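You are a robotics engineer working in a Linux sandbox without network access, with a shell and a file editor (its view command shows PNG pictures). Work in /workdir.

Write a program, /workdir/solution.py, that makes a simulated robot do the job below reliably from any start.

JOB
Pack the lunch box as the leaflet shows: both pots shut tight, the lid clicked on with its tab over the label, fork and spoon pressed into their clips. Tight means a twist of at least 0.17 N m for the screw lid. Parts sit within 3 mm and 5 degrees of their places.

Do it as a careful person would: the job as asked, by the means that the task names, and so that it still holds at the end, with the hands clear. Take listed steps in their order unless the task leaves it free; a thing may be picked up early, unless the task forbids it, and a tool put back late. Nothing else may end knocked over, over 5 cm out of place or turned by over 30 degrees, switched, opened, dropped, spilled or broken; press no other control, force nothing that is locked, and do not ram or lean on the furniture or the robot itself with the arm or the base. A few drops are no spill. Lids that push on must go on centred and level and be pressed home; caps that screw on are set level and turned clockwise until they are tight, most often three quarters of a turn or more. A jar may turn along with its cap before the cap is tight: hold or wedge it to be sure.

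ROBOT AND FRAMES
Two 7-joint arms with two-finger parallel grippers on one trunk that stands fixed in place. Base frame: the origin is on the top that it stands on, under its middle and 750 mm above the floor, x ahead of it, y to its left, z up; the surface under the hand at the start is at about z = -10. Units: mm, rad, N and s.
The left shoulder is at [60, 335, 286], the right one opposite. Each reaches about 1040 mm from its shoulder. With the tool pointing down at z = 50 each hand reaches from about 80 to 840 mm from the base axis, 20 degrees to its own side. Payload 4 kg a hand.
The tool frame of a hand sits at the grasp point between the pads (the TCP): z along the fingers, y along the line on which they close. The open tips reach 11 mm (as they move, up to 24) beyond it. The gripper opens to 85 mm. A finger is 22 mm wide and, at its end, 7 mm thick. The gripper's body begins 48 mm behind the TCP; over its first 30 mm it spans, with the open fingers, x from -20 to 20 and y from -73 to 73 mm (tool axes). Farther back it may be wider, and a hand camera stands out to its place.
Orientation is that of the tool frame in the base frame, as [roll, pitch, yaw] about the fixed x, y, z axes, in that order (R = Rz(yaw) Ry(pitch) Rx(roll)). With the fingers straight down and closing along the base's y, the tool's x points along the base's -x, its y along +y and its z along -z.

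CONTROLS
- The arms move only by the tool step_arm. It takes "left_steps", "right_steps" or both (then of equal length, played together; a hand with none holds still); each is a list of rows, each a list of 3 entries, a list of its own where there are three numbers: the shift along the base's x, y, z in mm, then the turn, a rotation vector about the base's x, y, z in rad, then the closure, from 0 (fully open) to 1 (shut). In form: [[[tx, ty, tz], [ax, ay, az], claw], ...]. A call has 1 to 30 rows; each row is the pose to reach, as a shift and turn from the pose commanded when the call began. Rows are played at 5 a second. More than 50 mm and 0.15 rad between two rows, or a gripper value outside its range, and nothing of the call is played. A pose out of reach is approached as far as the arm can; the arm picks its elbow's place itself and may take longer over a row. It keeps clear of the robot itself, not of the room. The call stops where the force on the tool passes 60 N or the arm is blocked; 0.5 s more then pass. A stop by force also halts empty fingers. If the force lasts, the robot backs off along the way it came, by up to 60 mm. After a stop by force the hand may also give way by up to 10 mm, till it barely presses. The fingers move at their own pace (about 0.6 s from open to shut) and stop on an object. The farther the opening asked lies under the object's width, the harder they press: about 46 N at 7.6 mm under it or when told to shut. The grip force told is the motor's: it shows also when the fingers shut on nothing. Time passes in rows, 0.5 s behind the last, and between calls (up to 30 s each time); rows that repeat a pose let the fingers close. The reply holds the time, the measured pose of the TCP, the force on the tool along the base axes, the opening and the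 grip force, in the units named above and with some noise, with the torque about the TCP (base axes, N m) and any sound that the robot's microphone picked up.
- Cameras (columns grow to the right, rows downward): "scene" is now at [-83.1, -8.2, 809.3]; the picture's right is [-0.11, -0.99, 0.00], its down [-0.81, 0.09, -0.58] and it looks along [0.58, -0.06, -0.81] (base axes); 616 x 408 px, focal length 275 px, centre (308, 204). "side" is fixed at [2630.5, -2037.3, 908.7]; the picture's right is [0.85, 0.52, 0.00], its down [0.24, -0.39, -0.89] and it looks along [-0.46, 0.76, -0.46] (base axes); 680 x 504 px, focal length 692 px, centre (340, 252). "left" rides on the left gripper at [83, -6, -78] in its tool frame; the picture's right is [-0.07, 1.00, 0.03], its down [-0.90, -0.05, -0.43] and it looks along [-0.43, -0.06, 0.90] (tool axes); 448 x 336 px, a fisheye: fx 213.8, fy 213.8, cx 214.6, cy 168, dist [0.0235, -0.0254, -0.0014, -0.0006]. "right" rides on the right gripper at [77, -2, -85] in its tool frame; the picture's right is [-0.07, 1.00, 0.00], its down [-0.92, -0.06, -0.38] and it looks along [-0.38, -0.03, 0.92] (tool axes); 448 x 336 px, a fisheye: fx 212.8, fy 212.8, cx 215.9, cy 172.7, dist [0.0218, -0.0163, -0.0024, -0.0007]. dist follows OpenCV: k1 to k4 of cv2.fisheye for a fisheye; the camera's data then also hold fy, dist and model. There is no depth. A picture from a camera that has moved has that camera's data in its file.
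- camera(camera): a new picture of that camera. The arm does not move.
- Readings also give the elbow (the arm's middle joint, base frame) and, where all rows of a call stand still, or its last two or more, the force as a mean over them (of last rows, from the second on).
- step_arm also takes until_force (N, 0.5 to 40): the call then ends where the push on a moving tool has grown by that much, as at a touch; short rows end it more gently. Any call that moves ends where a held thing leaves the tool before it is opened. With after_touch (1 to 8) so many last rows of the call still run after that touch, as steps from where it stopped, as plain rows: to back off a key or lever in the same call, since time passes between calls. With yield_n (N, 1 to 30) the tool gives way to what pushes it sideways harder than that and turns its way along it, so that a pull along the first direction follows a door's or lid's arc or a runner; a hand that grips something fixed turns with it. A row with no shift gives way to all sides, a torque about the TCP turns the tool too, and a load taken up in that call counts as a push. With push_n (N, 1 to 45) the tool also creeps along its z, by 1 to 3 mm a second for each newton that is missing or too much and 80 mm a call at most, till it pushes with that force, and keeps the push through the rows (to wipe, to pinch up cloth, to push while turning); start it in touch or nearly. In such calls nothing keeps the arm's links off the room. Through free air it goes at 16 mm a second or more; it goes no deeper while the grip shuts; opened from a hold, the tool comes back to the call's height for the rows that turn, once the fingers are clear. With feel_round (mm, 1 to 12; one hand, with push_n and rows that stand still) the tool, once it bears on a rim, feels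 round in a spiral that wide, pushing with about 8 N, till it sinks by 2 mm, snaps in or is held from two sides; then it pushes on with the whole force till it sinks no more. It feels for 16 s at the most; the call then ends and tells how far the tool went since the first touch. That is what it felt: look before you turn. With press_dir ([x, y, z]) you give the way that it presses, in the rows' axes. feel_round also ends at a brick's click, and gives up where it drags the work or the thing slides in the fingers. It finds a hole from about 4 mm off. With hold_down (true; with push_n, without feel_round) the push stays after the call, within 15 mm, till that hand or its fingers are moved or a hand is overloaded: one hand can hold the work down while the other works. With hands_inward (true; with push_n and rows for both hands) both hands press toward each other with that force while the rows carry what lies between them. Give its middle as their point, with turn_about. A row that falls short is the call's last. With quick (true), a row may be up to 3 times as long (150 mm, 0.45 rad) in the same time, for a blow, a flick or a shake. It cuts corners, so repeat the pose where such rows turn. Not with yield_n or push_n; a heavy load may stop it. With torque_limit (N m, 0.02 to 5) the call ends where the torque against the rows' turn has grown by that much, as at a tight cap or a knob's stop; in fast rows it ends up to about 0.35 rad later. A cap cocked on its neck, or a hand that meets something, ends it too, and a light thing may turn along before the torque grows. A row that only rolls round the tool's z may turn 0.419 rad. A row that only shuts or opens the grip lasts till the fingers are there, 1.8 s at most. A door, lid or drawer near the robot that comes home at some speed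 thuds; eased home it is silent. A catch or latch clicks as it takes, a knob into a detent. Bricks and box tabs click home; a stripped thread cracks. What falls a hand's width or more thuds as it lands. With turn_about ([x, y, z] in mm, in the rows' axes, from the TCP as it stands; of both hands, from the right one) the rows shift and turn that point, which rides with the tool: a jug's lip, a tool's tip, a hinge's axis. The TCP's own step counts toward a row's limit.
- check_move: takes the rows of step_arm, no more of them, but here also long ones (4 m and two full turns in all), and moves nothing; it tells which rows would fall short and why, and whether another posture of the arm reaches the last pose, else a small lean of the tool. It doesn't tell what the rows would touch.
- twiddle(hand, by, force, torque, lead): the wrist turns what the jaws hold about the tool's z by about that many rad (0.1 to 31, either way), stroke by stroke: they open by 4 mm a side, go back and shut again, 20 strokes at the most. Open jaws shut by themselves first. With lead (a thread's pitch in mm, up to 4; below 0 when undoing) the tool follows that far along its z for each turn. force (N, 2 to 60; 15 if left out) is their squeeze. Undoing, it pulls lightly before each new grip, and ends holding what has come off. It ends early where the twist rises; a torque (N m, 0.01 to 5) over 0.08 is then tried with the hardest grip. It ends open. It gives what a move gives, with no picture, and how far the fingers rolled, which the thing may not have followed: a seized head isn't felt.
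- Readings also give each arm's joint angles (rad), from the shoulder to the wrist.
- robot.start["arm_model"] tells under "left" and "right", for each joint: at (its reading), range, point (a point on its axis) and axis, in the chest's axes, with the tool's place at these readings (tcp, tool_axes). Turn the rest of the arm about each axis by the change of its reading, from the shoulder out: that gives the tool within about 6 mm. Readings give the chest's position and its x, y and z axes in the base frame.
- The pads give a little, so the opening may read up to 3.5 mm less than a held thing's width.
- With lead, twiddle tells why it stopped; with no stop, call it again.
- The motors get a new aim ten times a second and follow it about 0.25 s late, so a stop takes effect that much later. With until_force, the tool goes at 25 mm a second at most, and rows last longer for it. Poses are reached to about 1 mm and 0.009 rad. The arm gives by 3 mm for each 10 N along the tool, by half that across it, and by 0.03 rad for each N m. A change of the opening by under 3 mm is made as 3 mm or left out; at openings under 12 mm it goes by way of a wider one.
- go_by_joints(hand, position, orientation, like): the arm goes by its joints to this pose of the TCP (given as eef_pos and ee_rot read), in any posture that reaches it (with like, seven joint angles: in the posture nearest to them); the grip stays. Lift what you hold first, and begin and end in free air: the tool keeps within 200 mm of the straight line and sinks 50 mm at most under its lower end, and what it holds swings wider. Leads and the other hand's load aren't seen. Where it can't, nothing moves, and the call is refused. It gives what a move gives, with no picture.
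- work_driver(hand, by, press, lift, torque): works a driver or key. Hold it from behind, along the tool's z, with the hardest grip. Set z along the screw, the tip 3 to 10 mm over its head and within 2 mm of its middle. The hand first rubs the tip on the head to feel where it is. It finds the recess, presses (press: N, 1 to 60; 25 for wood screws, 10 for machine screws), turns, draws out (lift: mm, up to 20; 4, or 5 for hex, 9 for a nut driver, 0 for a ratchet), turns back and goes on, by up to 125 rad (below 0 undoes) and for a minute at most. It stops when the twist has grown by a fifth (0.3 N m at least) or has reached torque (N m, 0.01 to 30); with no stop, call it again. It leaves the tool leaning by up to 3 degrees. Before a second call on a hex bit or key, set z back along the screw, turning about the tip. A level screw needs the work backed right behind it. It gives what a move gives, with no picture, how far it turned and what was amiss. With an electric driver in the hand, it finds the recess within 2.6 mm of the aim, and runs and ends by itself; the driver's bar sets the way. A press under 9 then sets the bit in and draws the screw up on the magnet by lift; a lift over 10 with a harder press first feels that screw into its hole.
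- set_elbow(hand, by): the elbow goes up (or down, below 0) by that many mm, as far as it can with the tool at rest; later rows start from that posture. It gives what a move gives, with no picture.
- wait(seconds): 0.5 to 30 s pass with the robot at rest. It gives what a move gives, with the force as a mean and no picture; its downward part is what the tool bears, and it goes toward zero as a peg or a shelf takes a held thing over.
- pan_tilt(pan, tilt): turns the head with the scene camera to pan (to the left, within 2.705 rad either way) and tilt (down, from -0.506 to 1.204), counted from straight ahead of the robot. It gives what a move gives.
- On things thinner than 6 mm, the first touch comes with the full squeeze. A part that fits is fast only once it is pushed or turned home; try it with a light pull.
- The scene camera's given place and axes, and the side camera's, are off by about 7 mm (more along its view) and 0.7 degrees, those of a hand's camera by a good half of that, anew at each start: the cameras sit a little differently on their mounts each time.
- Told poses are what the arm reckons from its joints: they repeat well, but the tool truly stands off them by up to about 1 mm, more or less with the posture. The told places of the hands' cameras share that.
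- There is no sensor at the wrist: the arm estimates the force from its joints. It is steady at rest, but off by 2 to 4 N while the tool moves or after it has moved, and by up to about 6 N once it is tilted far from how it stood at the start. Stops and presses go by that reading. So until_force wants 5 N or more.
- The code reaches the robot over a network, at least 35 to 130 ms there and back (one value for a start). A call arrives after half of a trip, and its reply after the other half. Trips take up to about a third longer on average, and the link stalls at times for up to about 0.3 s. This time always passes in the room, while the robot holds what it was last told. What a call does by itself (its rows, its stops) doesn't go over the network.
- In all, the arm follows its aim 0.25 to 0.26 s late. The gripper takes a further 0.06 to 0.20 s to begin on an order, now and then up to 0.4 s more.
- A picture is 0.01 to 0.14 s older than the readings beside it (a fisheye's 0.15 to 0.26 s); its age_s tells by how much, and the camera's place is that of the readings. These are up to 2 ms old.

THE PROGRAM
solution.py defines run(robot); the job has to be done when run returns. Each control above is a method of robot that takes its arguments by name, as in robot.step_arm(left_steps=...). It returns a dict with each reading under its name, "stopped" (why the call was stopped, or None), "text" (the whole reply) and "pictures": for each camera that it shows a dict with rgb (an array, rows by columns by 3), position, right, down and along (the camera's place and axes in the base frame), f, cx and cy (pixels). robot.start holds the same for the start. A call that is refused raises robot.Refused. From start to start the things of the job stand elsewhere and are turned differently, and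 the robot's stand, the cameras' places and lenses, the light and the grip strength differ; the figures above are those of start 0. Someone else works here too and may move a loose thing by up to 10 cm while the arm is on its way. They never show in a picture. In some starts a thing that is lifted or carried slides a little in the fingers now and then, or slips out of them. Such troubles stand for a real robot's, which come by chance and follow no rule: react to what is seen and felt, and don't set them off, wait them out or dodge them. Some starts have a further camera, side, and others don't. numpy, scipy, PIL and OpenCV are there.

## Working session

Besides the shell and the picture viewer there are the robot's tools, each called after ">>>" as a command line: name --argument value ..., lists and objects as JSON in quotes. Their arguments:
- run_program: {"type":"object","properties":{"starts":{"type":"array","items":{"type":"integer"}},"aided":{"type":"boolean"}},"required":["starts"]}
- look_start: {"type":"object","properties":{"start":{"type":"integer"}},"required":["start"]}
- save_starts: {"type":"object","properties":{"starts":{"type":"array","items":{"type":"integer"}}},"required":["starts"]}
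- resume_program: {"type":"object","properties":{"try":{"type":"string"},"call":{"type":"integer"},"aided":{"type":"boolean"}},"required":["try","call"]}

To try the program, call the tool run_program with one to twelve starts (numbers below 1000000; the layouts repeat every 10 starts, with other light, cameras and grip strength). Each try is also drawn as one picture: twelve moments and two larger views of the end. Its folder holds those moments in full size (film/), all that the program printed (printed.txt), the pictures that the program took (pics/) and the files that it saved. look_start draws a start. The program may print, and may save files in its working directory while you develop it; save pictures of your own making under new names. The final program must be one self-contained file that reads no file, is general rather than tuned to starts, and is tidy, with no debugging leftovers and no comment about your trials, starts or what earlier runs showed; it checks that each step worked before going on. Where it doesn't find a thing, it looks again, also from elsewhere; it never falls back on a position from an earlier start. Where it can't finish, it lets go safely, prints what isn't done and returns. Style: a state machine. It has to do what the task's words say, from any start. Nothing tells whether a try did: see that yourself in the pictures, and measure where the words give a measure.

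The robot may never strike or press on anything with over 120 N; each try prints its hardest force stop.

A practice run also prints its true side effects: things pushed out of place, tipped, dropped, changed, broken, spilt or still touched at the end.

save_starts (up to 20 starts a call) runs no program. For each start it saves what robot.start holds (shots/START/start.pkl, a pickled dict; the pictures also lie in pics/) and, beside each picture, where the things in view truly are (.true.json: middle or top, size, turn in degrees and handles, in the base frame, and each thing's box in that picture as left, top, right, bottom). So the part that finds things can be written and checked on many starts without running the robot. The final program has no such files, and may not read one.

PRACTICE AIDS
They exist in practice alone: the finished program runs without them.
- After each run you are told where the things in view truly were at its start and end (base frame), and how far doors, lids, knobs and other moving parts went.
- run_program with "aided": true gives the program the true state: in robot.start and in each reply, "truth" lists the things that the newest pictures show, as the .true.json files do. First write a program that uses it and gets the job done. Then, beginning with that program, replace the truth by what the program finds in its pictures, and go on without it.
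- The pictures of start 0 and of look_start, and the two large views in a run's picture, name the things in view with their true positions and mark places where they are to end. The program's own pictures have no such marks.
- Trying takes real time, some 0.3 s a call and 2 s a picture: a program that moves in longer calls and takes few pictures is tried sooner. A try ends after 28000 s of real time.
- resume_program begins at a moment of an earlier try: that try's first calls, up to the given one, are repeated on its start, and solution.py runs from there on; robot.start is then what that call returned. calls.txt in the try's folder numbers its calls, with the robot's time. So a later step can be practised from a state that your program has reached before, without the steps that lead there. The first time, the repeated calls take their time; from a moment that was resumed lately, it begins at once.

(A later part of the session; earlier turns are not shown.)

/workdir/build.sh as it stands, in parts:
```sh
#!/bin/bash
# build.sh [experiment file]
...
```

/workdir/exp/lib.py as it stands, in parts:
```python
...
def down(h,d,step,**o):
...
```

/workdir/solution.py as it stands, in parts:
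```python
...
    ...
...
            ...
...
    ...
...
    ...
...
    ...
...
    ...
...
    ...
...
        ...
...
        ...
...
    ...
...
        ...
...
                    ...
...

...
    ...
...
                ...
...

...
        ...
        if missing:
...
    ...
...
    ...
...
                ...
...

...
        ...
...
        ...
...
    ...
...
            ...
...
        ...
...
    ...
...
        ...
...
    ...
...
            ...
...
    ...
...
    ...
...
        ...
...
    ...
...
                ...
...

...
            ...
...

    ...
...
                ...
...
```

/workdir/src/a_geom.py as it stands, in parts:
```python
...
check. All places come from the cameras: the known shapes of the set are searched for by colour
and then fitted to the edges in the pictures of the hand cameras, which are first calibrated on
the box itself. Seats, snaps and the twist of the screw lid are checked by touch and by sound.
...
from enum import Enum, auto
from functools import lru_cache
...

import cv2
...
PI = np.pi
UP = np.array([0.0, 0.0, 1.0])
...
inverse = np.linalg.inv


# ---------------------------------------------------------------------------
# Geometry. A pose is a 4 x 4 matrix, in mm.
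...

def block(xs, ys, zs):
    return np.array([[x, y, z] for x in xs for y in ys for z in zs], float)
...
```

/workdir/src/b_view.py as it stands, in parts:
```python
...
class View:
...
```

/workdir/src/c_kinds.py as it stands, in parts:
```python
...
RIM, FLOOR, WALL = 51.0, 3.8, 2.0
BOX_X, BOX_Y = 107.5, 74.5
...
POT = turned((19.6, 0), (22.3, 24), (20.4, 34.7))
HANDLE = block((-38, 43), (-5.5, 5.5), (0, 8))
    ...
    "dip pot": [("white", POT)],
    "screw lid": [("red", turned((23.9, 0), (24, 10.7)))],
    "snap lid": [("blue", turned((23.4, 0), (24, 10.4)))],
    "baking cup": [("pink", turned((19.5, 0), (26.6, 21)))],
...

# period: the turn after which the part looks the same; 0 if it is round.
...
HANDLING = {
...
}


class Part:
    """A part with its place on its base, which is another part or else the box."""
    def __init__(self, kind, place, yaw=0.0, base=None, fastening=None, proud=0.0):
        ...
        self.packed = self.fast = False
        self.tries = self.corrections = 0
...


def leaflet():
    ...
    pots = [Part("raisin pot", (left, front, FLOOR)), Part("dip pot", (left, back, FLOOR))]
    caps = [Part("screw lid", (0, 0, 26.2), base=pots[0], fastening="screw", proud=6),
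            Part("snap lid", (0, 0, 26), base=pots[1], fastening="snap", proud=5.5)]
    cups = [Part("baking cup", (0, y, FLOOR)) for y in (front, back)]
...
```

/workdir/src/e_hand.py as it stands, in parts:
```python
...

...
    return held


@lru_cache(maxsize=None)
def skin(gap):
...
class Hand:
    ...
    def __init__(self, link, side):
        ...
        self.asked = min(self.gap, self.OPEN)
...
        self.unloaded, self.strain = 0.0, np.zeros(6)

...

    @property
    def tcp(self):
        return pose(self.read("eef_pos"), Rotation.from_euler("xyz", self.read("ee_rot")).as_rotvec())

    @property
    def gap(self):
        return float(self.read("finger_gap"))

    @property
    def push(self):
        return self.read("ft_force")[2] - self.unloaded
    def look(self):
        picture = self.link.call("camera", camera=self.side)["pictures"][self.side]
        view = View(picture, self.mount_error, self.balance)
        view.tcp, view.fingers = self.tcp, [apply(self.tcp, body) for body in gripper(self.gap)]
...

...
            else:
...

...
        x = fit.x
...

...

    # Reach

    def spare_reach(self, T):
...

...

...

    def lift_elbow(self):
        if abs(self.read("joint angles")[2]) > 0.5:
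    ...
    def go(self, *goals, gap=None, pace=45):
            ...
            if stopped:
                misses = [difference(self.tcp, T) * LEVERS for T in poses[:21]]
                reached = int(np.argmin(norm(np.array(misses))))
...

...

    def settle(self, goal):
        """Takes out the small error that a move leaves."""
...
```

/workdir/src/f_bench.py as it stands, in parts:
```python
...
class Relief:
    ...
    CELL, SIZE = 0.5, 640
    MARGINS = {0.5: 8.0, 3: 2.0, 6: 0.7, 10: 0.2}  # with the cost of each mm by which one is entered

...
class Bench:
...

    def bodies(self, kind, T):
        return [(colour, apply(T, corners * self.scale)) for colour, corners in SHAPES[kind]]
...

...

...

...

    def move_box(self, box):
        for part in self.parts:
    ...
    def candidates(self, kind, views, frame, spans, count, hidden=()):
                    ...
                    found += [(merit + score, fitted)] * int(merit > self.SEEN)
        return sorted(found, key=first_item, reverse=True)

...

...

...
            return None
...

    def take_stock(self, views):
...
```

```bash
cd /workdir && python3 - <<'E'
p='/workdir/src/c_kinds.py';s=open(p).read()
s=s.replace("CAP = turned((24, 0), (24, 11))\n","").replace('[("red", CAP)]','[("red", turned((23.9, 0), (24, 10.7)))]').replace('[("blue", CAP)]','[("blue", turned((23.4, 0), (24, 10.4)))]')
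open(p,'w').write(s)
p='/workdir/src/e_hand.py';s=open(p).read()
s=s.replace('''        self.mount_error = np.eye(4)
''','''        self.mount_error, self.balance = np.eye(4), np.ones(3)
''').replace("View(picture, self.mount_error)","View(picture, self.mount_error, self.balance)")
s=s.replace('''    def lift_elbow(self):''','''    def above(self, place, winding=0.0):
        return self.within_reach(hand_pose(place, self.bearing(place) + winding))

    def effort(self, T):
        """A cost that grows as the pose nears the end of the arm's reach or of its last joint."""
        spare, winding = min(self.spare_reach(T), self.spare_reach(raised(T, 70))), abs(self.winding(T))
        return 0.4 * winding ** 2 + 200 * max(winding - 2.5, 0) + 3 * ramp(spare, 150, 0) + 5 * max(20 - spare, 0)

    def lift_elbow(self):''')
s=s.replace('''    def settle(self, goal):''','''    def park(self):
        goal = self.above(self.shoulder + (500, self.sign * 170, 0))
        if norm((goal - self.tcp)[:3, 3]) > 20:
            self.travel(goal, max(min(self.tcp[2, 3] + 80, 170), 130), self.OPEN)

    def settle(self, goal):''')
open(p,'w').write(s)
E
cat > src/g_packer.py <<'E'


# ---------------------------------------------------------------------------
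# The state machine. Each state is the method of its name and gives the next state.
# ---------------------------------------------------------------------------

class State(Enum):
    FIND_BOX = auto()
    CALIBRATE = auto()
    FIND_LABEL = auto()
    TAKE_STOCK = auto()
    CHOOSE = auto()
    LOCATE = auto()
    GRASP = auto()
    CARRY = auto()
    SEAT = auto()
    RELEASE = auto()
    CHECK = auto()
    NUDGE = auto()
    SNAP = auto()
    SCREW = auto()
    TIGHTEN = auto()
    RECOVER = auto()
    FINISH = auto()
    END = auto()


class Packer:
    MOST_TROUBLES = 25
    MOST_TRIES = 14  # of grasps, nudges and strokes on one part
    TWIST = 0.2  # N m that the screw lid has to withstand

    def __init__(self, robot):
        self.link, self.bench = Link(robot), Bench()
        self.hands = [Hand(self.link, side) for side in ("left", "right")]
        self.hand, self.part = self.hands[0], None  # those at work
        self.held = None  # the pose of the part in the tool frame
        self.taken_at = None  # the pose of the TCP at which it is or was grasped
        self.troubles = self.looks = self.misses = 0
        self.ready = False

    def run(self):
        state = State.FIND_BOX
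        while state is not State.END:
            try:
                state = getattr(self, state.name.lower())()
            except Trouble as trouble:
                print(f"{state.name}: {trouble}")
                self.troubles += 1
                state = State.RECOVER if self.troubles < self.MOST_TROUBLES else State.FINISH

    # Helpers

    def use(self, hand):
        for other in self.hands:
            if other is not hand:
                other.park()
        self.hand = hand
        return hand

    def use_nearest(self, place):
        """The hand at work, unless the other one reaches the place clearly better."""
        def cost(hand):
            return hand.effort(hand_pose(place, hand.bearing(place))) - 1.5 * (hand is self.hand)
        return self.use(min(self.hands, key=cost))

    def look_from(self, T):
        self.hand.travel(T, self.bench.cruise, Hand.OPEN)
        return self.hand.look()

    def openings(self):
        """The openings at which the fingers come down round the part, hold it and let it go."""
        how, scale = self.part.how, self.bench.scale
        wide = how.loose if self.bench.over_box(self.part.pose) else how.width + 14
        return wide * scale, how.held * scale, how.loose * scale

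    def best_target(self, hand, hold, relief):
        """The cost and the pose of the TCP for setting the part down; hold is the TCP in its frame."""
        goal, period = self.bench.goal(self.part), self.part.how.period
        first = 0 if period else yaw_of(self.bench.box) - yaw_of(goal @ hold)
        poses = [goal @ level((0, 0, 0), first + turn) @ hold for turn in np.arange(0, 6.2, period or PI / 12)]
        return min(((hand.effort(T) + relief.crowding(T, self.openings()[1:]), T) for T in poses), key=first_item)

    def plan_grasp(self):
        """The hand, and its pose in the part's frame, with most room at both ends of the way."""
        part, bench, how = self.part, self.bench, self.part.how
        here, there = bench.relief(part.pose, part), bench.relief(bench.goal(part), part)
        wide, held, _ = self.openings()
        first = 0 if how.period else yaw_of(bench.box) - yaw_of(part.pose)
        options = []
        for hand, x, turn in product(self.hands, how.offsets, np.arange(0, 6.2, PI if how.period else PI / 12)):
            hold = hand_pose((x * bench.scale, 0, how.tips * bench.scale + tip_reach(held)), first + turn)
            cost = hand.effort(part.pose @ hold) + here.crowding(part.pose @ hold, (wide, held))
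            options.append((cost + self.best_target(hand, hold, there)[0] - (hand is self.hand), hand, hold))
        return min(options, key=first_item)[1:]

    def touch_top(self):
        """Sets the finger tips on the middle of a packed part; gives the TCP's pose for that."""
        part, bench = self.part, self.bench
        relief, spread = bench.relief(part.pose, part), part.how.spread
        top = np.array([0, 0, part.how.top * bench.scale + tip_reach(spread)])
        hand = self.use(min(self.hands, key=lambda hand: abs(hand.spare_reach(hand_pose(part.pose[:3, 3], 0)) - 250)))
        if part.fastening == "screw" and not part.fast:
            start = hand.above(part.pose[:3, 3] + top, 2.2)
        else:
            start = min((hand_pose(part.pose[:3, 3] + top, yaw_of(bench.box) + k * PI / 4) for k in range(8)),
                        key=lambda T: hand.effort(T) + relief.crowding(T, (spread,)))
        hand.travel(at_height(start, bench.cruise) @ pose((-40, 0, 0)), bench.cruise, spread)
        views = [hand.look()]
        bench.track_box(views)
        if not bench.track_part(part, views):
            raise Trouble(f"the {part.kind} is not where it was put")
        start[:2, 3] = part.pose[:2, 3]
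        hand.go(at_height(start, bench.cruise), raised(start, 14), pace=20)
        hand.settle(raised(start, 14))
        if not hand.lower(raised(start, -14), 2.5, 6):
            raise Trouble(f"the fingers did not meet the {part.kind}")
        return start

    def excess(self):
        """How much too high the part under the finger tips stands."""
        part, bench = self.part, self.bench
        return self.hand.tcp[2, 3] - tip_reach(self.hand.gap) - part.how.top * bench.scale - bench.goal(part)[2, 3]

    # Getting to know the place

    def find_box(self):
        bench, area = self.bench, (level((480, 0, 3)), (380, 600))
        for hand in self.hands:
            hand.lift_elbow()
            hand.park()
        for pan in np.roll([0.0, 0.45, -0.45], self.troubles):
            self.link.call("pan_tilt", pan=float(pan), tilt=0.92)
            views = [View(self.link.call("camera", camera="scene")["pictures"]["scene"])]
            lid = bench.guesses("box lid", views, *area, 1)[0][1]
            for score, T in bench.guesses("box", views, *area, 4):
                if score > 0.45 and not bench.lies_on("box", T, lid[:3, 3]):
                    bench.box = T
                    return State.CALIBRATE
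        raise Trouble("the box is not in sight")

    def calibrate(self):
        """Fits the box, the scale of the set and each camera's seat on its hand to views all round."""
        bench, fits = self.bench, []
        for hand in self.hands:
            self.use(hand)
            turns = hand.sign * np.array([-2.3, -0.8, 0.8, 2.3])
            views = [self.look_from(hand.above(bench.beside(hand.sign * 110, 230), turn)) for turn in turns[1::-1]]
            box = bench.guesses("box", views, bench.box, (120, 120), 1)[0][1]
            views += [self.look_from(hand.above(apply(box, (0, 0, 120)), turn)) for turn in turns]
            box, _ = hand.calibrate(box, views)
            poses = [box @ hand_pose((0, 0, 74), yaw) @ pose((10, 0, 0)) for yaw in (PI / 2, -PI / 2)]
            fits.append(hand.calibrate(box, views, self.look_from(min(poses, key=hand.effort))))
            hand.balance_white(views)
            bench.box = fits[-1][0]
        bench.box = at_height(bench.box, np.mean([box[2, 3] for box, _ in fits]))
        bench.scale = np.mean([scale for _, scale in fits])
        return State.FIND_LABEL

    def find_label(self):
        bench = self.bench
        sides = [bench.box, bench.box @ level((0, 0, 0), PI)]
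        for box in sorted(sides, key=lambda box: box[:3, 1] @ box[:3, 3]):
            T = box @ hand_pose((0, -100, 140), -PI / 2)
            view = self.look_from(self.use_nearest(T[:3, 3]).within_reach(T))
            wall = np.array([[(x, -BOX_Y, z) for z in (22, 25, 28)] for x in (-70, -15, 0, 15, 70)])
            teal = sample(view.mask("teal"), view.project(apply(box, wall * bench.scale))).mean(1)
            if teal[1:4].mean() < teal[::4].mean() - 0.3:
                bench.box, self.ready = box, True
                return State.TAKE_STOCK
        raise Trouble("the box's label is not in sight")

    def take_stock(self):
        """Finds the parts that have no known place; after a look in vain, all loose ones anew."""
        bench, views = self.bench, []
        for part in bench.parts:
            if self.looks and not part.packed:
                part.pose = None
        for hand in sorted(self.hands, key=lambda hand: hand is not self.hand):
            place = bench.beside(hand.sign * (190, 250, 110)[self.looks % 3], (225, 260)[self.looks % 2])
            self.use(hand)
            turns = np.array([2.3, 0.8, -0.8, -2.3]) * (1 if hand.winding(hand.tcp) > 0 else -1)
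            views += [self.look_from(hand.above(place, turn)) for turn in turns]
        bench.track_box(views)
        bench.take_stock(views)
        missing = [part.kind for part in bench.parts if part.pose is None]
        self.looks = self.looks + 1 if missing else 0
        if missing:
            print("Not in sight:", ", ".join(missing))
            return State.TAKE_STOCK if self.looks < 5 else State.FINISH
        if bench.rear is None:
            bench.mark_leaflet()
        return State.CHOOSE

    def choose(self):
        """Goes on with the first step of the leaflet that is not as it should be."""
        bench = self.bench
        if any(part.pose is None for part in bench.parts):
            return State.TAKE_STOCK
        for part in bench.parts:
            if not part.packed:
                state = State.LOCATE
            elif bench.is_off(part):
                part.corrections += 1
                part = bench.rider(part) or part
                state = State.NUDGE if part.how.drag else State.LOCATE
            elif part.fastening and not part.fast:
                state = State.SCREW if part.fastening == "screw" else State.SNAP
            else:
                continue
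            self.part, self.misses = part, 0
            part.tries += 1
            return state if part.tries <= self.MOST_TRIES else State.FINISH
        return State.FINISH

    # Moving a part

    def locate(self):
        part, bench = self.part, self.bench
        for _ in range(3):
            hand, hold = self.plan_grasp()
            self.use(hand)
            over = at_height(level((part.pose @ hold)[:3, 3], yaw_of(part.pose @ hold)), bench.cruise) @ pose(turn=(PI, 0, 0))
            aside = min((over @ pose((0, y, 0)) for y in (45, -45)), key=lambda T: norm((T - bench.box)[:2, 3]))
            views = [self.look_from(hand.within_reach(aside)), self.look_from(over)]
            before, found = part.pose, bench.find_near(part.kind, part.pose, views, 30)
            if found is None:
                bench.forget(part)
                bench.take_stock(views[1:])
                return State.CHOOSE
            bench.move_part(part, found)
            if norm(difference(before, found) * LEVERS) < 8:
                self.taken_at = found @ hold
                return State.GRASP
        raise Trouble(f"the {part.kind} does not lie still")

    def grasp(self):
        part, bench, hand = self.part, self.bench, self.hand
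        wide, held, _ = self.openings()
        hold = inverse(part.pose) @ self.taken_at
        hold = raised(hold, min(bench.relief(part.pose, part).overlaps(self.taken_at, (held,))[0], 3))
        top = max(corners[:, 2].max() for corners in bench.solids(part.kind, part.pose))
        ready = at_height(part.pose @ hold, max(top + 12, bench.ground + 42) + tip_reach(wide))
        hand.go(ready, gap=wide, pace=15)
        hand.settle(ready)
        if hand.lower(part.pose @ hold, 4, 6):
            raise Trouble(f"the fingers met something on their way down to the {part.kind}")
        merit, found = bench.refine(part.kind, part.pose, [hand.look()])
        if merit < Bench.SEEN or norm((found - part.pose)[:2, 3]) > 4:
            hand.go(ready, pace=15)
            return State.CHOOSE
        hand.settle(part.pose @ hold)
        hand.set_gap(part.how.shut * bench.scale)
        self.taken_at, self.held = hand.tcp, inverse(hand.tcp) @ part.pose
        self.held = centred(self.held, part.how.period)
        part.packed = part.fast = False
        if hand.gap > held + 5:
            raise Trouble(f"the fingers do not close on the {part.kind} as they should")
        self.grip_view = hand.look()
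        return State.CARRY

    def carry(self):
        """Brings the part over its place, seeing on the way how it and its base now stand."""
        part, bench, hand = self.part, self.bench, self.hand
        relief = bench.relief(bench.goal(part), part)
        height = bench.skyline + 10 + hand.tcp[2, 3] - (hand.tcp @ self.held)[2, 3]
        over = at_height(self.best_target(hand, inverse(self.held), relief)[1], height)
        if part is bench.lid:
            lookout = pose(bench.box[:3, :3] @ (0, -120, 70)) @ over
        else:
            lookout = raised(over, 10) @ pose((-40 * (part.base is not None), 0, 0))
        hand.go(at_height(hand.tcp, height), pace=14)
        hand.go(hand.within_reach(lookout), pace=30)
        view = hand.look()
        self.held = bench.in_hand(part.kind, self.held, self.grip_view, view)
        self.grip_view = view
        if self.held is None:
            bench.forget(part)
            raise Trouble(f"the {part.kind} has slipped from the fingers")
        hidden = bench.solids(part.kind, view.tcp @ self.held)
        bench.track_box([view], hidden)
        if part.base not in (None, bench.lid) and not bench.track_part(part.base, [view], hidden):
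            raise Trouble(f"the {part.base.kind} is not where it was put")
        self.target = self.best_target(hand, inverse(self.held), bench.relief(bench.goal(part), part))[1]
        hand.go(at_height(self.target, height), pace=25)
        return State.SEAT

    def seat(self):
        part, bench, hand, target = self.part, self.bench, self.hand, self.target
        hand.settle(at_height(target, hand.tcp[2, 3] - 4))
        if part.how.push:
            near = raised(target, part.how.entry + 3)
            if near[2, 3] < hand.tcp[2, 3] - 6 and not hand.lower(near):
                hand.settle(near)
            part.snaps = self.link.snaps
            hand.lower(raised(target, -5), 2.5, 6)
            hand.press(part.how.push, target[2, 3] - 3)
        else:
            fall = bench.relief(target, part).overlaps(target, self.openings()[1:])[0]
            target = raised(target, max(fall, 0.8))
            if not hand.lower(raised(target, 5), 4, 6):
                hand.settle(raised(target, 5))
                hand.lower(target, 1.5, 6)
        excess = hand.tcp[2, 3] - target[2, 3]
        if excess < part.proud + 2.5:
            return State.RELEASE
        hand.ease_off(8)
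        self.misses += 1
        if self.misses > 2:
            raise Trouble(f"the {part.kind} stops {excess:.0f} mm over its place")
        return State.CARRY

    def release(self):
        part, hand = self.part, self.hand
        part.pose, part.packed = hand.tcp @ self.held, True
        height = part.pose[2, 3] if part.fastening else self.bench.goal(part)[2, 3]
        part.pose = level(np.r_[part.pose[:2, 3], height], yaw_of(part.pose))
        hand.ease_off()
        self.let_go()
        return State.CHECK

    def let_go(self):
        hand = self.hand
        hand.set_gap(self.openings()[2])
        self.held = None
        hand.go(raised(hand.tcp, 25), pace=6)
        hand.go(at_height(hand.tcp, max(hand.tcp[2, 3], self.bench.cruise)), pace=15)

    def check(self):
        """Measures all that is packed against the box."""
        bench = self.bench
        place = bench.beside(0, 118)
        hand = self.use_nearest(place)
        turn = wrap(yaw_of(bench.box) - hand.bearing(place) - PI / 2, PI).clip(-0.9, 0.9)
        turns = sorted((turn + PI / 2, turn - PI / 2), key=lambda turn: abs(turn - hand.winding(hand.tcp)))
        views = [self.look_from(hand.above(place, turn)) for turn in turns]
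        bench.track_box(views)
        for part in bench.parts:
            if bench.in_sight(part) and not bench.track_part(part, views):
                print(f"The {part.kind} is not at its place.")
                bench.forget(part)
        return State.CHOOSE

    # Work with the finger tips

    def nudge(self):
        """Drags the part to its place."""
        start = self.touch_top()
        hand, part = self.hand, self.part
        hand.press(8, start[2, 3] - 8)
        step = self.bench.error(part.base if part.fastening else part)
        hand.line(step, max(norm(step[:3]), 20 * abs(step[5])) + 1)
        hand.ease_off(12)
        return State.CHECK

    def snap(self):
        part, bench = self.part, self.bench
        start = self.touch_top()
        if self.link.snaps == part.snaps:
            self.hand.press(54, start[2, 3] - 14)
        excess = self.excess()
        self.hand.ease_off(12)
        if self.link.snaps == part.snaps or excess > 2:
            raise Trouble(f"the {part.kind} has not snapped in and stands {excess:.1f} mm high")
        part.fast, part.pose = True, at_height(part.pose, bench.goal(part)[2, 3])
        return State.CHECK

    def screw(self):
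        """Runs the lid down its thread, stroke by stroke, and keeps the pot in its place."""
        part, bench, turn = self.part, self.bench, 4.2
        for _ in range(7):
            start = self.touch_top()
            hand = self.hand
            hand.press(13, start[2, 3] - 14)
            before, feed = self.excess(), PITCH * turn / (2 * PI)
            hand.line(bench.error(part.base) - (0, 0, feed, 0, 0, turn), 30, push_n=13)
            after = self.excess()
            hand.ease_off(12)
            part.pose = at_height(part.pose, bench.goal(part)[2, 3] + max(after, 0))
            if before - after < 0.5 * feed and after < 1.8:
                return State.TIGHTEN
        raise Trouble(f"the screw lid still stands {after:.1f} mm high")

    def tighten(self):
        """A hard push holds the pot on the floor of the box while the lid is turned. Then the lid
        has to withstand the twist, twice."""
        part, turn = self.part, np.array([0, 0, 0, 0, 0, -1.0])
        start = self.touch_top()
        hand, proofs = self.hand, 0
        for stroke in range(5):
            hand.press(51, start[2, 3] - 8)
            if stroke == 0:
                hand.line(1.2 * turn, 12)
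            else:
                proofs += "torque" in hand.line(0.4 * turn, 10, torque_limit=self.TWIST)
            hand.ease_off(4)
            if proofs == 2:
                part.fast, part.pose = True, at_height(part.pose, self.bench.goal(part)[2, 3])
                return State.CHECK
            hand.lower(raised(hand.tcp, -15), 2, 6)
        raise Trouble("the screw lid does not take the twist")

    # Trouble and the end

    def put_back(self):
        hand, bench = self.hand, self.bench
        if hand.strain.any():
            hand.ease_off(4)
        if self.held is not None:
            hand.travel(raised(self.taken_at, 12), bench.cruise + 20, pace=20)
            hand.settle(raised(self.taken_at, 12))
            hand.lower(raised(self.taken_at, 0.5), 2, 6)
            self.let_go()

    def recover(self):
        if not self.ready:
            return State.FIND_BOX
        self.put_back()
        for part in self.bench.parts:
            if not part.packed:
                part.pose = None
        return State.TAKE_STOCK

    def finish(self):
        for step in (self.put_back, self.hand.park, *(hand.park for hand in self.hands)):
            try:
                step()
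            except Trouble as trouble:
                print(trouble)
        left = [part.kind for part in self.bench.parts
                if not part.packed or (part.fastening and not part.fast) or self.bench.is_off(part)]
        print("Not done: " + ", ".join(left) if left else "The lunch box is packed.")
        return State.END
E
cat > src/z_run.py <<'E'


def run(robot):
    Packer(robot).run()
E
python3 - <<'E'
p='/workdir/src/a_geom.py';s=open(p).read()
s=s.replace("from functools import lru_cache\n","from functools import lru_cache\nfrom itertools import product\nfrom operator import itemgetter\n")
s=s.replace("UP = np.array([0.0, 0.0, 1.0])\n","UP = np.array([0.0, 0.0, 1.0])\nLEVERS = np.array([1, 1, 1, 100, 100, 100])  # weigh the turn of a step against its shift\nfirst_item = itemgetter(0)\ninverse = np.linalg.inv\n").replace("inverse = np.linalg.inv\n\n\ndef block","def block")
open(p,'w').write(s)
p='/workdir/src/c_kinds.py';s=open(p).read()
a=s.index("# period: the turn");b=s.index("class Part:")
s=s[:a]+'''# period: the turn after which the part looks the same; 0 if it is round.
# width: across the fingers; held: their opening on it; shut, loose: the openings asked to hold it
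# and to let it go; tips: their height over its underside; offsets: where along it to take it.
# entry: how far it goes into its seat; push: the force in N for that, 0 if it is only set down.
# top, spread: where the tips press on it and their opening then; drag: whether it may be dragged.
Handling = namedtuple("Handling", "period width held shut loose tips offsets entry push top spread drag")
HANDLING = {
    "box": Handling(PI, 0, 0, 0, 0, 0, (), 0, 0, 0, 0, False),
    "long divider": Handling(PI, 3, 2, 0, 14, 20, (12, -12), 47, 10, 38, 0, False),
    "short divider": Handling(PI, 3, 2, 0, 14, 20, (19, -19), 47, 10, 38, 0, False),
    "raisin pot": Handling(0, 44, 40, 34.5, 47, 25, (0,), 0, 0, 34.7, 30, True),
    "dip pot": Handling(0, 44, 39, 33.5, 47, 25, (0,), 0, 0, 34.7, 30, True),
    "screw lid": Handling(0, 48, 47, 0, 53, 3.5, (0,), 9, 7, 11, 28, True),
    "snap lid": Handling(0, 48, 47, 0, 53, 3.5, (0,), 9, 12, 11, 28, True),
    "baking cup": Handling(0, 53, 36, 36, 47, 6, (0,), 0, 0, 1.5, 0, True),
    "quiche": Handling(0, 47, 43, 42, 51, 19, (0,), 0, 0, 0, 0, False),
    "clementine": Handling(0, 50, 47, 46, 53, 16, (0,), 0, 0, 0, 0, False),
    "ice pack": Handling(PI, 51, 51, 45, 55, 16, (0,), 0, 0, 24.4, 24, True),
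    "box lid": Handling(2 * PI, 13, 12, 0, 28, 14, (0,), 8, 10, 27.4, 0, False),
    "fork": Handling(2 * PI, 11, 10, 0, 20, 1, (0,), 6, 8, 8, 0, False),
    "spoon": Handling(2 * PI, 11, 10, 0, 20, 1, (0,), 6, 8, 8, 0, False),
}


'''+s[b:]
s=s.replace("        self.tries = self.corrections = 0\n","        self.tries = self.corrections = 0\n        self.snaps = 0  # how many had been heard when it was set on its seat\n")
s=s.replace("BOX_X, BOX_Y = 107.5, 74.5\n","BOX_X, BOX_Y = 107.5, 74.5\nPITCH = 4.0  # of the screw lid's thread\n")
s=s.replace('''base=pots[1], fastening="snap", proud=1.5)''','''base=pots[1], fastening="snap", proud=5.5)''').replace('fastening="screw", proud=8','fastening="screw", proud=6')
open(p,'w').write(s)
p='/workdir/src/e_hand.py';s=open(p).read()
s=s.replace("* (1, 1, 1, 100, 100, 100)","* LEVERS")
s=s.replace('''    # Reach
''','''    def calibrate(self, box, views, finger_view=None):
        """Finds how the camera really sits, from views of the box and one of the fingers in front
        of it. Gives the pose and the scale of the box."""
        def build(x, view):
            if view is finger_view:
                bodies = list(zip(["not teal"] * 2 + [None] * 4, view.fingers))
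            else:
                bodies = [("teal", apply(level(x[:3], x[3]), prism(BOX_X, BOX_Y, 8, 0, -RIM) * x[4]))]
            shift = view.camera @ inverse(view.told @ pose(x[5:8], x[8:]))
            return [(colour, apply(shift, corners)) for colour, corners in bodies]

        fit = Fit(build, [*raised(box, RIM)[:3, 3], yaw_of(box), 1.02, 0, 0, 0, 0, 0, 0],
                  [10, 10, 10, 0.1, 0.03, 3, 3, 5, 0.006, 0.006, 0.006],
                  views + [finger_view] * (finger_view is not None), (14, 10, 6, 3, 2, 2))
        if fit.merit < 0.55:
            raise Trouble(f"the {self.side} camera's views of the box do not agree")
        x = fit.x
        self.mount_error = pose(x[5:8], x[8:])
        return raised(level(x[:3], x[3]), -RIM * x[4]), x[4]

    def balance_white(self, views):
        """The gripper is grey."""
        grey = np.mean([view.rgb[view.cover(view.fingers, -6) * view.lit > 0.5].mean(0) for view in views], 0)
        self.balance = self.balance * grey.mean() / grey

    # Reach
''')
s=s.replace('''@lru_cache''','''def centred(held, period):
    """The pose in the tool frame that a part takes as the fingers shut on it."""
    skew = wrap(yaw_of(held), PI) if period else 0
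    held = nudged(held, np.r_[0, 0, 0, 0, 0, -skew])
    held[1, 3] = 0
    return held


@lru_cache''')
open(p,'w').write(s)
p='/workdir/src/f_bench.py';s=open(p).read()
s=s.replace('''    def bodies(self, kind, T):''','''    @property
    def skyline(self):
        """The height of the highest thing on the board."""
        return self.ground + (72 if self.lid.packed else RIM) * self.scale

    def beside(self, left, height):
        """A place over the box's long axis, so far to the robot's left."""
        return apply(self.box, (left * np.sign(self.box[1, 0]), 0, height))

    def bodies(self, kind, T):''')
s=s.replace('''    def move_box(self, box):''','''    def is_off(self, part):
        """Whether a packed part is worth correcting; less so once that has been tried."""
        if "lid" in part.kind or "divider" in part.kind or (self.lid.packed and part.base is not self.lid):
            return False
        error = self.error(part) + (self.error(part.base) if part.kind == "quiche" else 0)
        allowed = min((1.5 if part.how.drag else 2.2) + 0.35 * part.corrections + 0.4 * bool(self.rider(part)), 3)
        return norm(error[:2]) > allowed or abs(np.degrees(error[5])) > 1.6 * allowed

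    def in_sight(self, part):
        rider = self.rider(part)
        covered = part.base is not self.lid if self.lid.packed else rider and rider.fastening
        return part.packed and not covered

    def forget(self, part):
        part.pose, part.packed, part.fast = None, False, False

    def move_box(self, box):''')
s=s.replace('''    def take_stock(self, views):''','''    def track_part(self, part, views, hidden=()):
        """Measures a packed part anew; tells whether it is there."""
        rider = self.rider(part)
        hidden = list(hidden) + (self.solids(rider.kind, rider.pose) if rider else [])
        found = part.pose if part is self.lid else self.track(part.kind, part.pose, views, 15, hidden)
        if found is not None:
            self.move_part(part, found)
        return found is not None

    def in_hand(self, kind, held, first, now):
        """The pose of a part in the tool frame, from how it has slid between two views; None if it is gone."""
        fits = [Fit(lambda x, view: self.bodies(kind, view.tcp @ pose(x[:3], x[3:]) @ held), np.zeros(6),
                    (3, 1, 3, 0, 0.05, 0.01), [view], (12, 6, 3, 2, 2)) for view in (first, now)]
        if fits[1].merit < 0.25:
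            return None
        slide = fits[1].x - fits[0].x
        return held if norm(slide[:3]) < 3 else pose(slide[:3], slide[3:]) @ held

    def take_stock(self, views):''')
s=s.replace("key=lambda candidate: -candidate[0]","key=first_item, reverse=True")
open(p,'w').write(s)
E
cat > exp/log.py <<'E'


import pickle, zlib, time as _time, traceback
np.set_printoptions(precision=2,suppress=True,linewidth=200)
NAME={'mini quiche':'quiche','lunch box lid':'box lid','lunch fork':'fork','lunch spoon':'spoon'}
LOG=[];CALLS=[];TRACE=[];P=[None];LAST=[None]
def note(*a): TRACE.append('%4d %6.1f '%(len(CALLS),P[0].link.readings['time'])+' '.join(str(x) for x in a))
_print=print
def print(*a): _print('[%d]'%len(CALLS),*a);note('>>>',*a)
_call=Link.call
def call(self,control,**a):
    r=_call(self,control,**a);R=self.readings;pk=P[0];s=pk.hand.side
    if control=='step_arm': s='left' if 'left_steps' in a else 'right'
    if control=='camera' and a['camera']!='scene': s=a['camera']
    h=[h for h in pk.hands if h.side==s][0]
    extra=[l for l in r.get('text','').split('\n') if not l.startswith(('left','right','time','chest','head','stopped'))] if control!='camera' else []
    CALLS.append(dict(control=control,side=s,t=R['time'],tcp=h.tcp,F=h.read('ft_force'),T=h.read('wrist_torque'),gap=h.gap,ff=h.read('finger_force'),q=h.read('joint angles'),stopped=r.get('stopped'),extra=extra,opts={k:v for k,v in a.items() if 'steps' not in k},last=a.get(s+'_steps',[None])[-1],n=len(a.get(s+'_steps',[]))))
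    if (r.get('stopped') and 'until' not in str(a.keys())) or any('heard' in e for e in extra): note('   !',(r.get('stopped') or '')[:110],' '.join(extra)[:120])
    if control=='camera' and a['camera']!='scene':
        pic=dict(r['pictures'][s]);pic['rgb']=None;b=pk.bench
        LAST[0]=r.get('truth')
        LOG.append(dict(n=len(CALLS),side=s,pic=pic,truth=r.get('truth'),gap=h.gap,tcp=h.tcp,M=h.mount_error,bal=h.balance,box=b.box,scale=b.scale,held=pk.held,state=pk.state,part=b.parts.index(pk.part) if pk.part else None,parts=[(p.pose,p.packed,p.fast) for p in b.parts]))
    return r
Link.call=call
def truepose(t,sc):
    k=NAME.get(t['name'],t['name'])
    T=level(t['centre'],np.radians(t['yaw']))
    V=np.vstack([c for _,c in SHAPES[k]]);mid=(V.min(0)+V.max(0))/2
    if k=='box lid': mid[1]=-4.3
    return T@pose(-mid*sc)
def versus(kind,T,frame):
    c=[t for t in LAST[0] or [] if NAME.get(t['name'],t['name'])==kind]
    if not c or T is None: return ''
    t=min(c,key=lambda t:norm(T[:3,3]-t['centre']));Q=truepose(t,P[0].bench.scale);per=HANDLING[kind].period
    return 'true-est %s yaw %.1f tilt %s'%((frame[:3,:3].T@(Q-T)[:3,3]).round(1),np.degrees(wrap(yaw_of(Q)-yaw_of(T),per)) if per else 0,t.get('tilt'))
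_fit=Fit.__init__;FITS=[]
def fit(self,*a,**k): _fit(self,*a,**k);FITS.append((self.merit,self.x))
Fit.__init__=fit
_ih=Bench.in_hand
def in_hand(self,kind,held,first,now):
    n=len(FITS);r=_ih(self,kind,held,first,now);note('   in hand',*['%.2f %s'%(m,(x*(1,1,1,57,57,57)).round(1)) for m,x in FITS[n:]],versus(kind,now.tcp@held,now.tcp),'gap',P[0].hand.gap);return r
Bench.in_hand=in_hand
_ex=Packer.excess
def excess(self): r=_ex(self);note('   excess %.2f push %.1f'%(r,self.hand.push),self.hand.read('wrist_torque'));return r
Packer.excess=excess
def wrapstate(name):
    f=getattr(Packer,name)
    def g(self):
        self.state=name;n=len(FITS);r=f(self);b=self.bench;p=self.part;h=self.hand
        m='m '+' '.join('%d'%(100*m) for m,_ in FITS[n:n+13]) if len(FITS)>n else ''
        if name=='choose': note('==',r.name,p and p.kind)
        elif name=='calibrate': note(name,m,b.box[:3,3],b.scale,[(difference(np.eye(4),h.mount_error)*LEVERS,h.balance) for h in self.hands])
        elif name=='check': note(name,h.side,m,' '.join('%s%s'%(q.kind[:3],(b.box[:3,:3].T@b.error(q)[:3])[:2].round(1)) +('%.1f'%np.degrees(b.error(q)[5]) if q.how.period else '') for q in b.parts if q.packed and (q is p or q is p.base or norm(b.error(q)[:2])>1.2)),versus(p.kind,p.pose,b.box))
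        elif name in('locate','grasp'): note(name,h.side,m,versus(p.kind,p.pose,h.tcp),'gap',h.gap,h.read('finger_force'),'w %.1f'%h.winding(h.tcp))
        elif name=='seat': note(name,'->',r.name,'d',difference(self.target,h.tcp)[:3],'push %.1f'%h.push,'w %.1f'%h.winding(h.tcp),'yaw %.0f'%np.degrees(wrap(yaw_of(h.tcp)-yaw_of(b.box))))
        elif name=='take_stock': note(name,[(q.kind,versus(q.kind,q.pose,b.box)) for q in b.parts if q is p])
        elif name!='release': note(name,h.side,m)
        return r
    setattr(Packer,name,g)
for st in State:
    if st is not State.END: wrapstate(st.name.lower())
def run(robot):
    P[0]=pk=Packer(robot);pk.state=''
    try: pk.run()
    except Exception: print(traceback.format_exc())
    finally:
        pickle.dump(dict(log=LOG,calls=CALLS,start=robot.start.get('truth')),open('log.pkl','wb'));open('trace.txt','w').write('\n'.join(TRACE)+'\n')
E
./build.sh exp/log.py && cd tmp && cat > t24.py <<'E'
from shots import *
class Rb:
    Refused=ValueError
for n in range(10):
    S,b,TT=shot(n);r=Rb();r.start=S;pk=Packer(r);pk.bench=b;TT=list(TT)
    for p in b.parts:
        i=[k for k,_ in TT].index(p.kind);p.pose=TT.pop(i)[1]
    b.mark_leaflet();out=[];t0=time.time()
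    for p in b.parts:
        pk.part=p;h,hold=pk.plan_grasp();pk.hand=h;G=p.pose@hold;o=pk.openings()
        there=b.relief(b.goal(p),p);c,T=pk.best_target(h,hold,there)
        ov=b.relief(p.pose,p).overlaps(G,o[:2]);ow=there.overlaps(T,o[1:])
        if n==0 or ov[1]>0 or min(h.spare_reach(G),h.spare_reach(T))<30 or (ow[0]>0 and n<4): print(n,f'{p.kind:14s}',h.side[0],'pick',ov.round(1),'w %.1f sp %d'%(h.winding(G),h.spare_reach(G)),'place',ow.round(1),'w %.1f sp %d yaw %.0f'%(h.winding(T),h.spare_reach(T),np.degrees(wrap(yaw_of(T)-yaw_of(b.box)))))
        p.pose=T@inverse(hold);p.packed=True;out.append(h.side[0])
    print(n,''.join(out),round(b.scale,3),round(b.rear),round(time.time()-t0,1))
E
timeout 550 python3 t24.py
```

```text
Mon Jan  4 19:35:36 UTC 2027
0 long divider   l pick [0. 0. 0. 0.] w -0.3 sp 204 place [0. 0. 0. 0.] w -0.7 sp 114 yaw -180
0 short divider  r pick [0. 0. 0. 0.] w 1.1 sp 164 place [ 0.   0.   0.  17.8] w -0.3 sp 235 yaw -90
0 short divider  r pick [0. 0. 0. 0.] w 1.1 sp 115 place [ 0.   0.   0.  17.8] w -0.5 sp 226 yaw -90
0 raisin pot     r pick [0. 0. 0. 0.] w -0.1 sp 94 place [ 0.   1.6 16.4 21.2] w -1.0 sp 244 yaw -135
0 dip pot        r pick [0. 0. 0. 0.] w -0.0 sp 231 place [ 0.   1.4 16.2 21. ] w -1.0 sp 174 yaw -135
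0 screw lid      r pick [0. 0. 0. 0.] w -0.0 sp 153 place [ 0.   7.2 16.1 17.5] w 0.6 sp 245 yaw -45
0 snap lid       r pick [0. 0. 0. 0.] w -0.5 sp 208 place [ 0.   7.4 16.3 17.7] w 0.5 sp 175 yaw -45
0 baking cup     r pick [0. 0. 0. 0.] w -0.1 sp 143 place [ 1.2 20.4 31.7 39.7] w -1.1 sp 229 yaw -135
0 baking cup     l pick [0. 0. 0. 0.] w -0.0 sp 236 place [ 1.2 20.4 31.7 39.7] w 0.2 sp 128 yaw -135
0 quiche         l pick [0. 0. 0. 0.] w -0.1 sp 166 place [ 0.  14.4 22.4 25.6] w -1.5 sp 82 yaw 135
0 quiche         r pick [0. 0. 0. 0.] w -0.1 sp 200 place [ 0.  14.4 22.4 25.6] w 0.4 sp 195 yaw -45
0 ice pack       r pick [0. 0. 0. 0.] w -1.3 sp 124 place [25.6 30.4 31.2 31.2] w 1.1 sp 200 yaw 0
0 clementine     l pick [0. 0. 0. 0.] w 0.1 sp 200 place [ 9.9 20.9 29.8 31.2] w 0.1 sp 183 yaw -135
0 box lid        r pick [0. 0. 0. 0.] w -1.4 sp 166 place [0. 0. 0. 0.] w 1.2 sp 235 yaw 0
0 fork           r pick [0. 0. 0. 0.] w -1.3 sp 222 place [0. 0. 0. 0.] w 1.3 sp 220 yaw 0
0 spoon          r pick [0. 0. 0. 0.] w 1.8 sp 159 place [0. 0. 0. 0.] w 1.2 sp 188 yaw 0
0 lrrrrrrrllrrlrrr 1.0 161 10.6
1 baking cup     r pick [0. 0. 0. 0.] w -0.1 sp 200 place [ 1.2 20.7 30.9 40.1] w -0.8 sp 235 yaw -135
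1 baking cup     r pick [0. 0. 0. 0.] w -1.0 sp 167 place [ 1.2 20.7 30.9 40.1] w -0.8 sp 181 yaw -135
1 ice pack       l pick [0. 0. 0. 0.] w 0.1 sp 119 place [25.1 30.8 31.6 31.6] w -0.2 sp 239 yaw 180
1 lrrrrrrrrrrllrrr 1.013 161 10.1
2 baking cup     r pick [0. 0. 0. 0.] w -0.1 sp 146 place [ 1.2 20.7 30.9 39.8] w -1.2 sp 237 yaw -135
2 baking cup     l pick [0. 0. 0. 0.] w -0.0 sp 224 place [ 1.2 20.7 30.9 39.8] w 0.2 sp 152 yaw -135
2 ice pack       r pick [14.  18.8 18.8 22.1] w 1.1 sp 79 place [25.9 30.8 31.6 31.6] w 1.1 sp 206 yaw 0
2 clementine     l pick [0. 0. 0. 0.] w 0.0 sp 167 place [10.1 21.2 30.1 31.6] w 0.1 sp 208 yaw -135
2 lrrrrrrrllrrlrrr 1.013 171 11.4
3 baking cup     l pick [0. 0. 0. 0.] w -0.0 sp 233 place [ 2.7 20.9 30.6 41.2] w -0.0 sp 135 yaw -135
3 baking cup     l pick [0. 0. 0. 0.] w 0.1 sp 223 place [ 2.7 20.9 30.6 41.2] w 0.1 sp 187 yaw -135
3 ice pack       l pick [0. 0. 0. 0.] w 1.2 sp 191 place [26.6 32.  32.8 32.8] w -0.9 sp 182 yaw -180
3 lrlllllllrrllrrr 1.054 150 10.9
4 lrrrrrrrlllllrrr 1.013 158 8.9
5 lllllllllrrllrrr 1.018 150 9.0
6 short divider  r pick [19.9 22.5 25.5 30.9] w 1.5 sp 162 place [ 0.   0.  13.1 17.8] w 0.1 sp 242 yaw -90
6 lrrrrrrrrrrrrrrr 0.996 167 8.8
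7 quiche         l pick [0. 0. 0. 0.] w -0.6 sp 24 place [ 0.   8.3 21.4 26.2] w 0.1 sp 210 yaw -135
7 fork           r pick [0.  1.1 6.8 6.8] w -1.6 sp 207 place [0. 0. 0. 0.] w 1.1 sp 192 yaw 0
7 lrllrrrrllllrrrr 1.036 159 9.0
8 clementine     l pick [0. 0. 0. 0.] w 0.0 sp 21 place [ 0.  21.7 29.7 32.1] w 0.0 sp 202 yaw -135
8 lrllrrrllllllrrr 1.027 159 9.4
9 lrrlllllllllllrr 1.0 146 9.3
```

```bash
cd /workdir/tmp && cat > t25.py <<'E'
from shots import *
for n in range(10):
    S,b,TT=shot(n)
    print(n,round(b.scale,3),[(k[0],(inverse(b.box)@T)[:2,3].round().tolist(),round(np.degrees(wrap(yaw_of(inverse(b.box)@T),PI)))) for k,T in TT if 'divider' in k])
import collections
X=collections.defaultdict(list)
for n in STARTS:
    S,b,TT=shot(n);J=json.load(open(f'/workdir/shots/{n}/pics/000_scene.true.json'))
    for t in (J if isinstance(J,list) else J['things']): X[t['name']].append(np.array(t['size'])/b.scale)
for k in X: print(k,np.min(X[k],0),np.max(X[k],0))
E
python3 t25.py
```

```text
0 1.0 [('l', [24.0, 120.0], 15), ('s', [-98.0, -117.0], -18), ('s', [112.0, -120.0], 1)]
1 1.013 [('l', [13.0, 139.0], 0), ('s', [-87.0, -121.0], -14), ('s', [90.0, -121.0], 0)]
2 1.013 [('l', [16.0, 124.0], 14), ('s', [-76.0, -120.0], 19), ('s', [95.0, -121.0], 23)]
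3 1.054 [('l', [2.0, 126.0], 0), ('s', [-102.0, -125.0], 16), ('s', [81.0, -122.0], 24)]
4 1.013 [('l', [-6.0, 134.0], 3), ('s', [-88.0, -109.0], -32), ('s', [89.0, -121.0], -20)]
5 1.018 [('l', [0.0, 121.0], 0), ('s', [-111.0, -121.0], 23), ('s', [81.0, -136.0], 4)]
6 0.996 [('l', [2.0, 117.0], 0), ('s', [-78.0, -95.0], -11), ('s', [104.0, -133.0], 3)]
7 1.036 [('l', [-12.0, 135.0], -2), ('s', [-99.0, -125.0], 11), ('s', [68.0, -127.0], 26)]
8 1.027 [('l', [-18.0, 133.0], -2), ('s', [-65.0, -112.0], 13), ('s', [108.0, -125.0], 24)]
9 1.0 [('l', [13.0, 119.0], 0), ('s', [-79.0, -113.0], -28), ('s', [81.0, -123.0], 5)]
long divider [208.77   2.85  37.5 ] [210.17   3.01  38.48]
short divider [142.34   2.85  37.5 ] [143.43   3.01  38.48]
dip pot [44.   44.   34.54] [45.   45.   35.52]
raisin pot [44.   44.   34.54] [45.   45.   35.52]
baking cup [52.59 52.59 20.45] [53.28 53.28 21.24]
mini quiche [47.  47.  25.1] [48. 48. 26.]
clementine [49.   49.   38.48] [49.66 49.66 39.3 ]
ice pack [51.   51.   24.34] [51.61 51.61 25.11]
snap lid [48. 48. 11.] [48.69 48.69 11.84]
screw lid [48. 48. 11.] [48.69 48.69 11.84]
lunch box lid [223.  163.6  28. ] [223.   164.78  28.62]
lunch fork [120.    20.45   7.59] [120.83  21.24   8.04]
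lunch spoon [118.62  28.     7.59] [119.85  28.62   8.04]
```

```bash
cd /workdir && python3 - <<'E'
p='/workdir/src/f_bench.py';s=open(p).read()
s=s.replace("{0.5: 8.0, 3: 2.0, 6: 0.7, 10: 0.2}","{0: 6.0, 1: 2.0, 3: 2.0, 6: 0.7, 10: 0.2}")
open(p,'w').write(s)
p='/workdir/src/c_kinds.py';s=open(p).read()
s=s.replace("(12, -12)","(12, -12, 55, -55)").replace("(19, -19)","(19, -19, 48, -48)").replace("Handling(0, 50, 47, 46, 53, 16,","Handling(0, 50, 47, 45.5, 52, 18,")
open(p,'w').write(s)
p='/workdir/src/e_hand.py';s=open(p).read()
s=s.replace("skew = wrap(yaw_of(held), PI) if","skew = wrap(yaw_of(held), PI / 2) if")
open(p,'w').write(s)
p='/workdir/src/g_packer.py';s=open(p).read()
s=s.replace('''        how, scale = self.part.how, self.bench.scale
        wide = how.loose if self.bench.over_box(self.part.pose) else how.width + 14
        return wide * scale, how.held * scale, how.loose * scale
''','''        how = self.part.how
        return np.array([how.width + 14, how.held, how.loose]) * self.bench.scale
''')
s=s.replace('''        wide, held, _ = self.openings()
        first = 0 if how.period else yaw_of(bench.box) - yaw_of(part.pose)
        options = []
        for hand, x, turn in product(self.hands, how.offsets, np.arange(0, 6.2, PI if how.period else PI / 12)):
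            hold = hand_pose((x * bench.scale, 0, how.tips * bench.scale + tip_reach(held)), first + turn)
            cost = hand.effort(part.pose @ hold) + here.crowding(part.pose @ hold, (wide, held))
''','''        wide, held, loose = self.openings()
        first = 0 if how.period else yaw_of(bench.box) - yaw_of(part.pose)
        apart = PI / 2 if part.kind == "ice pack" else PI if how.period else PI / 12
        options = []
        for hand, x, turn in product(self.hands, how.offsets, np.arange(0, 6.2, apart)):
            hold = hand_pose((x * bench.scale, 0, how.tips * bench.scale + tip_reach(held)), first + turn)
            T = part.pose @ hold
            cost = hand.effort(T) + here.crowding(T, (held, loose)) + here.crowding(T, (wide,)) / 2 + abs(x) / 2
''')
s=s.replace('''        wide, held, _ = self.openings()
        hold = inverse(part.pose) @ self.taken_at
        hold = raised(hold, min(bench.relief(part.pose, part).overlaps(self.taken_at, (held,))[0], 3))
''','''        (wide, held, loose), relief = self.openings(), bench.relief(part.pose, part)
        wide = loose if relief.overlaps(self.taken_at, (wide,))[1] else wide
        hold = inverse(part.pose) @ raised(self.taken_at, min(relief.overlaps(self.taken_at, (held,))[0], 3))
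''')
s=s.replace("target = raised(target, max(fall, 0.8))","target = raised(target, 1.04 * fall + 0.8)")
open(p,'w').write(s)
E
./build.sh exp/log.py
```

```text
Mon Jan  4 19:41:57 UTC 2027
```

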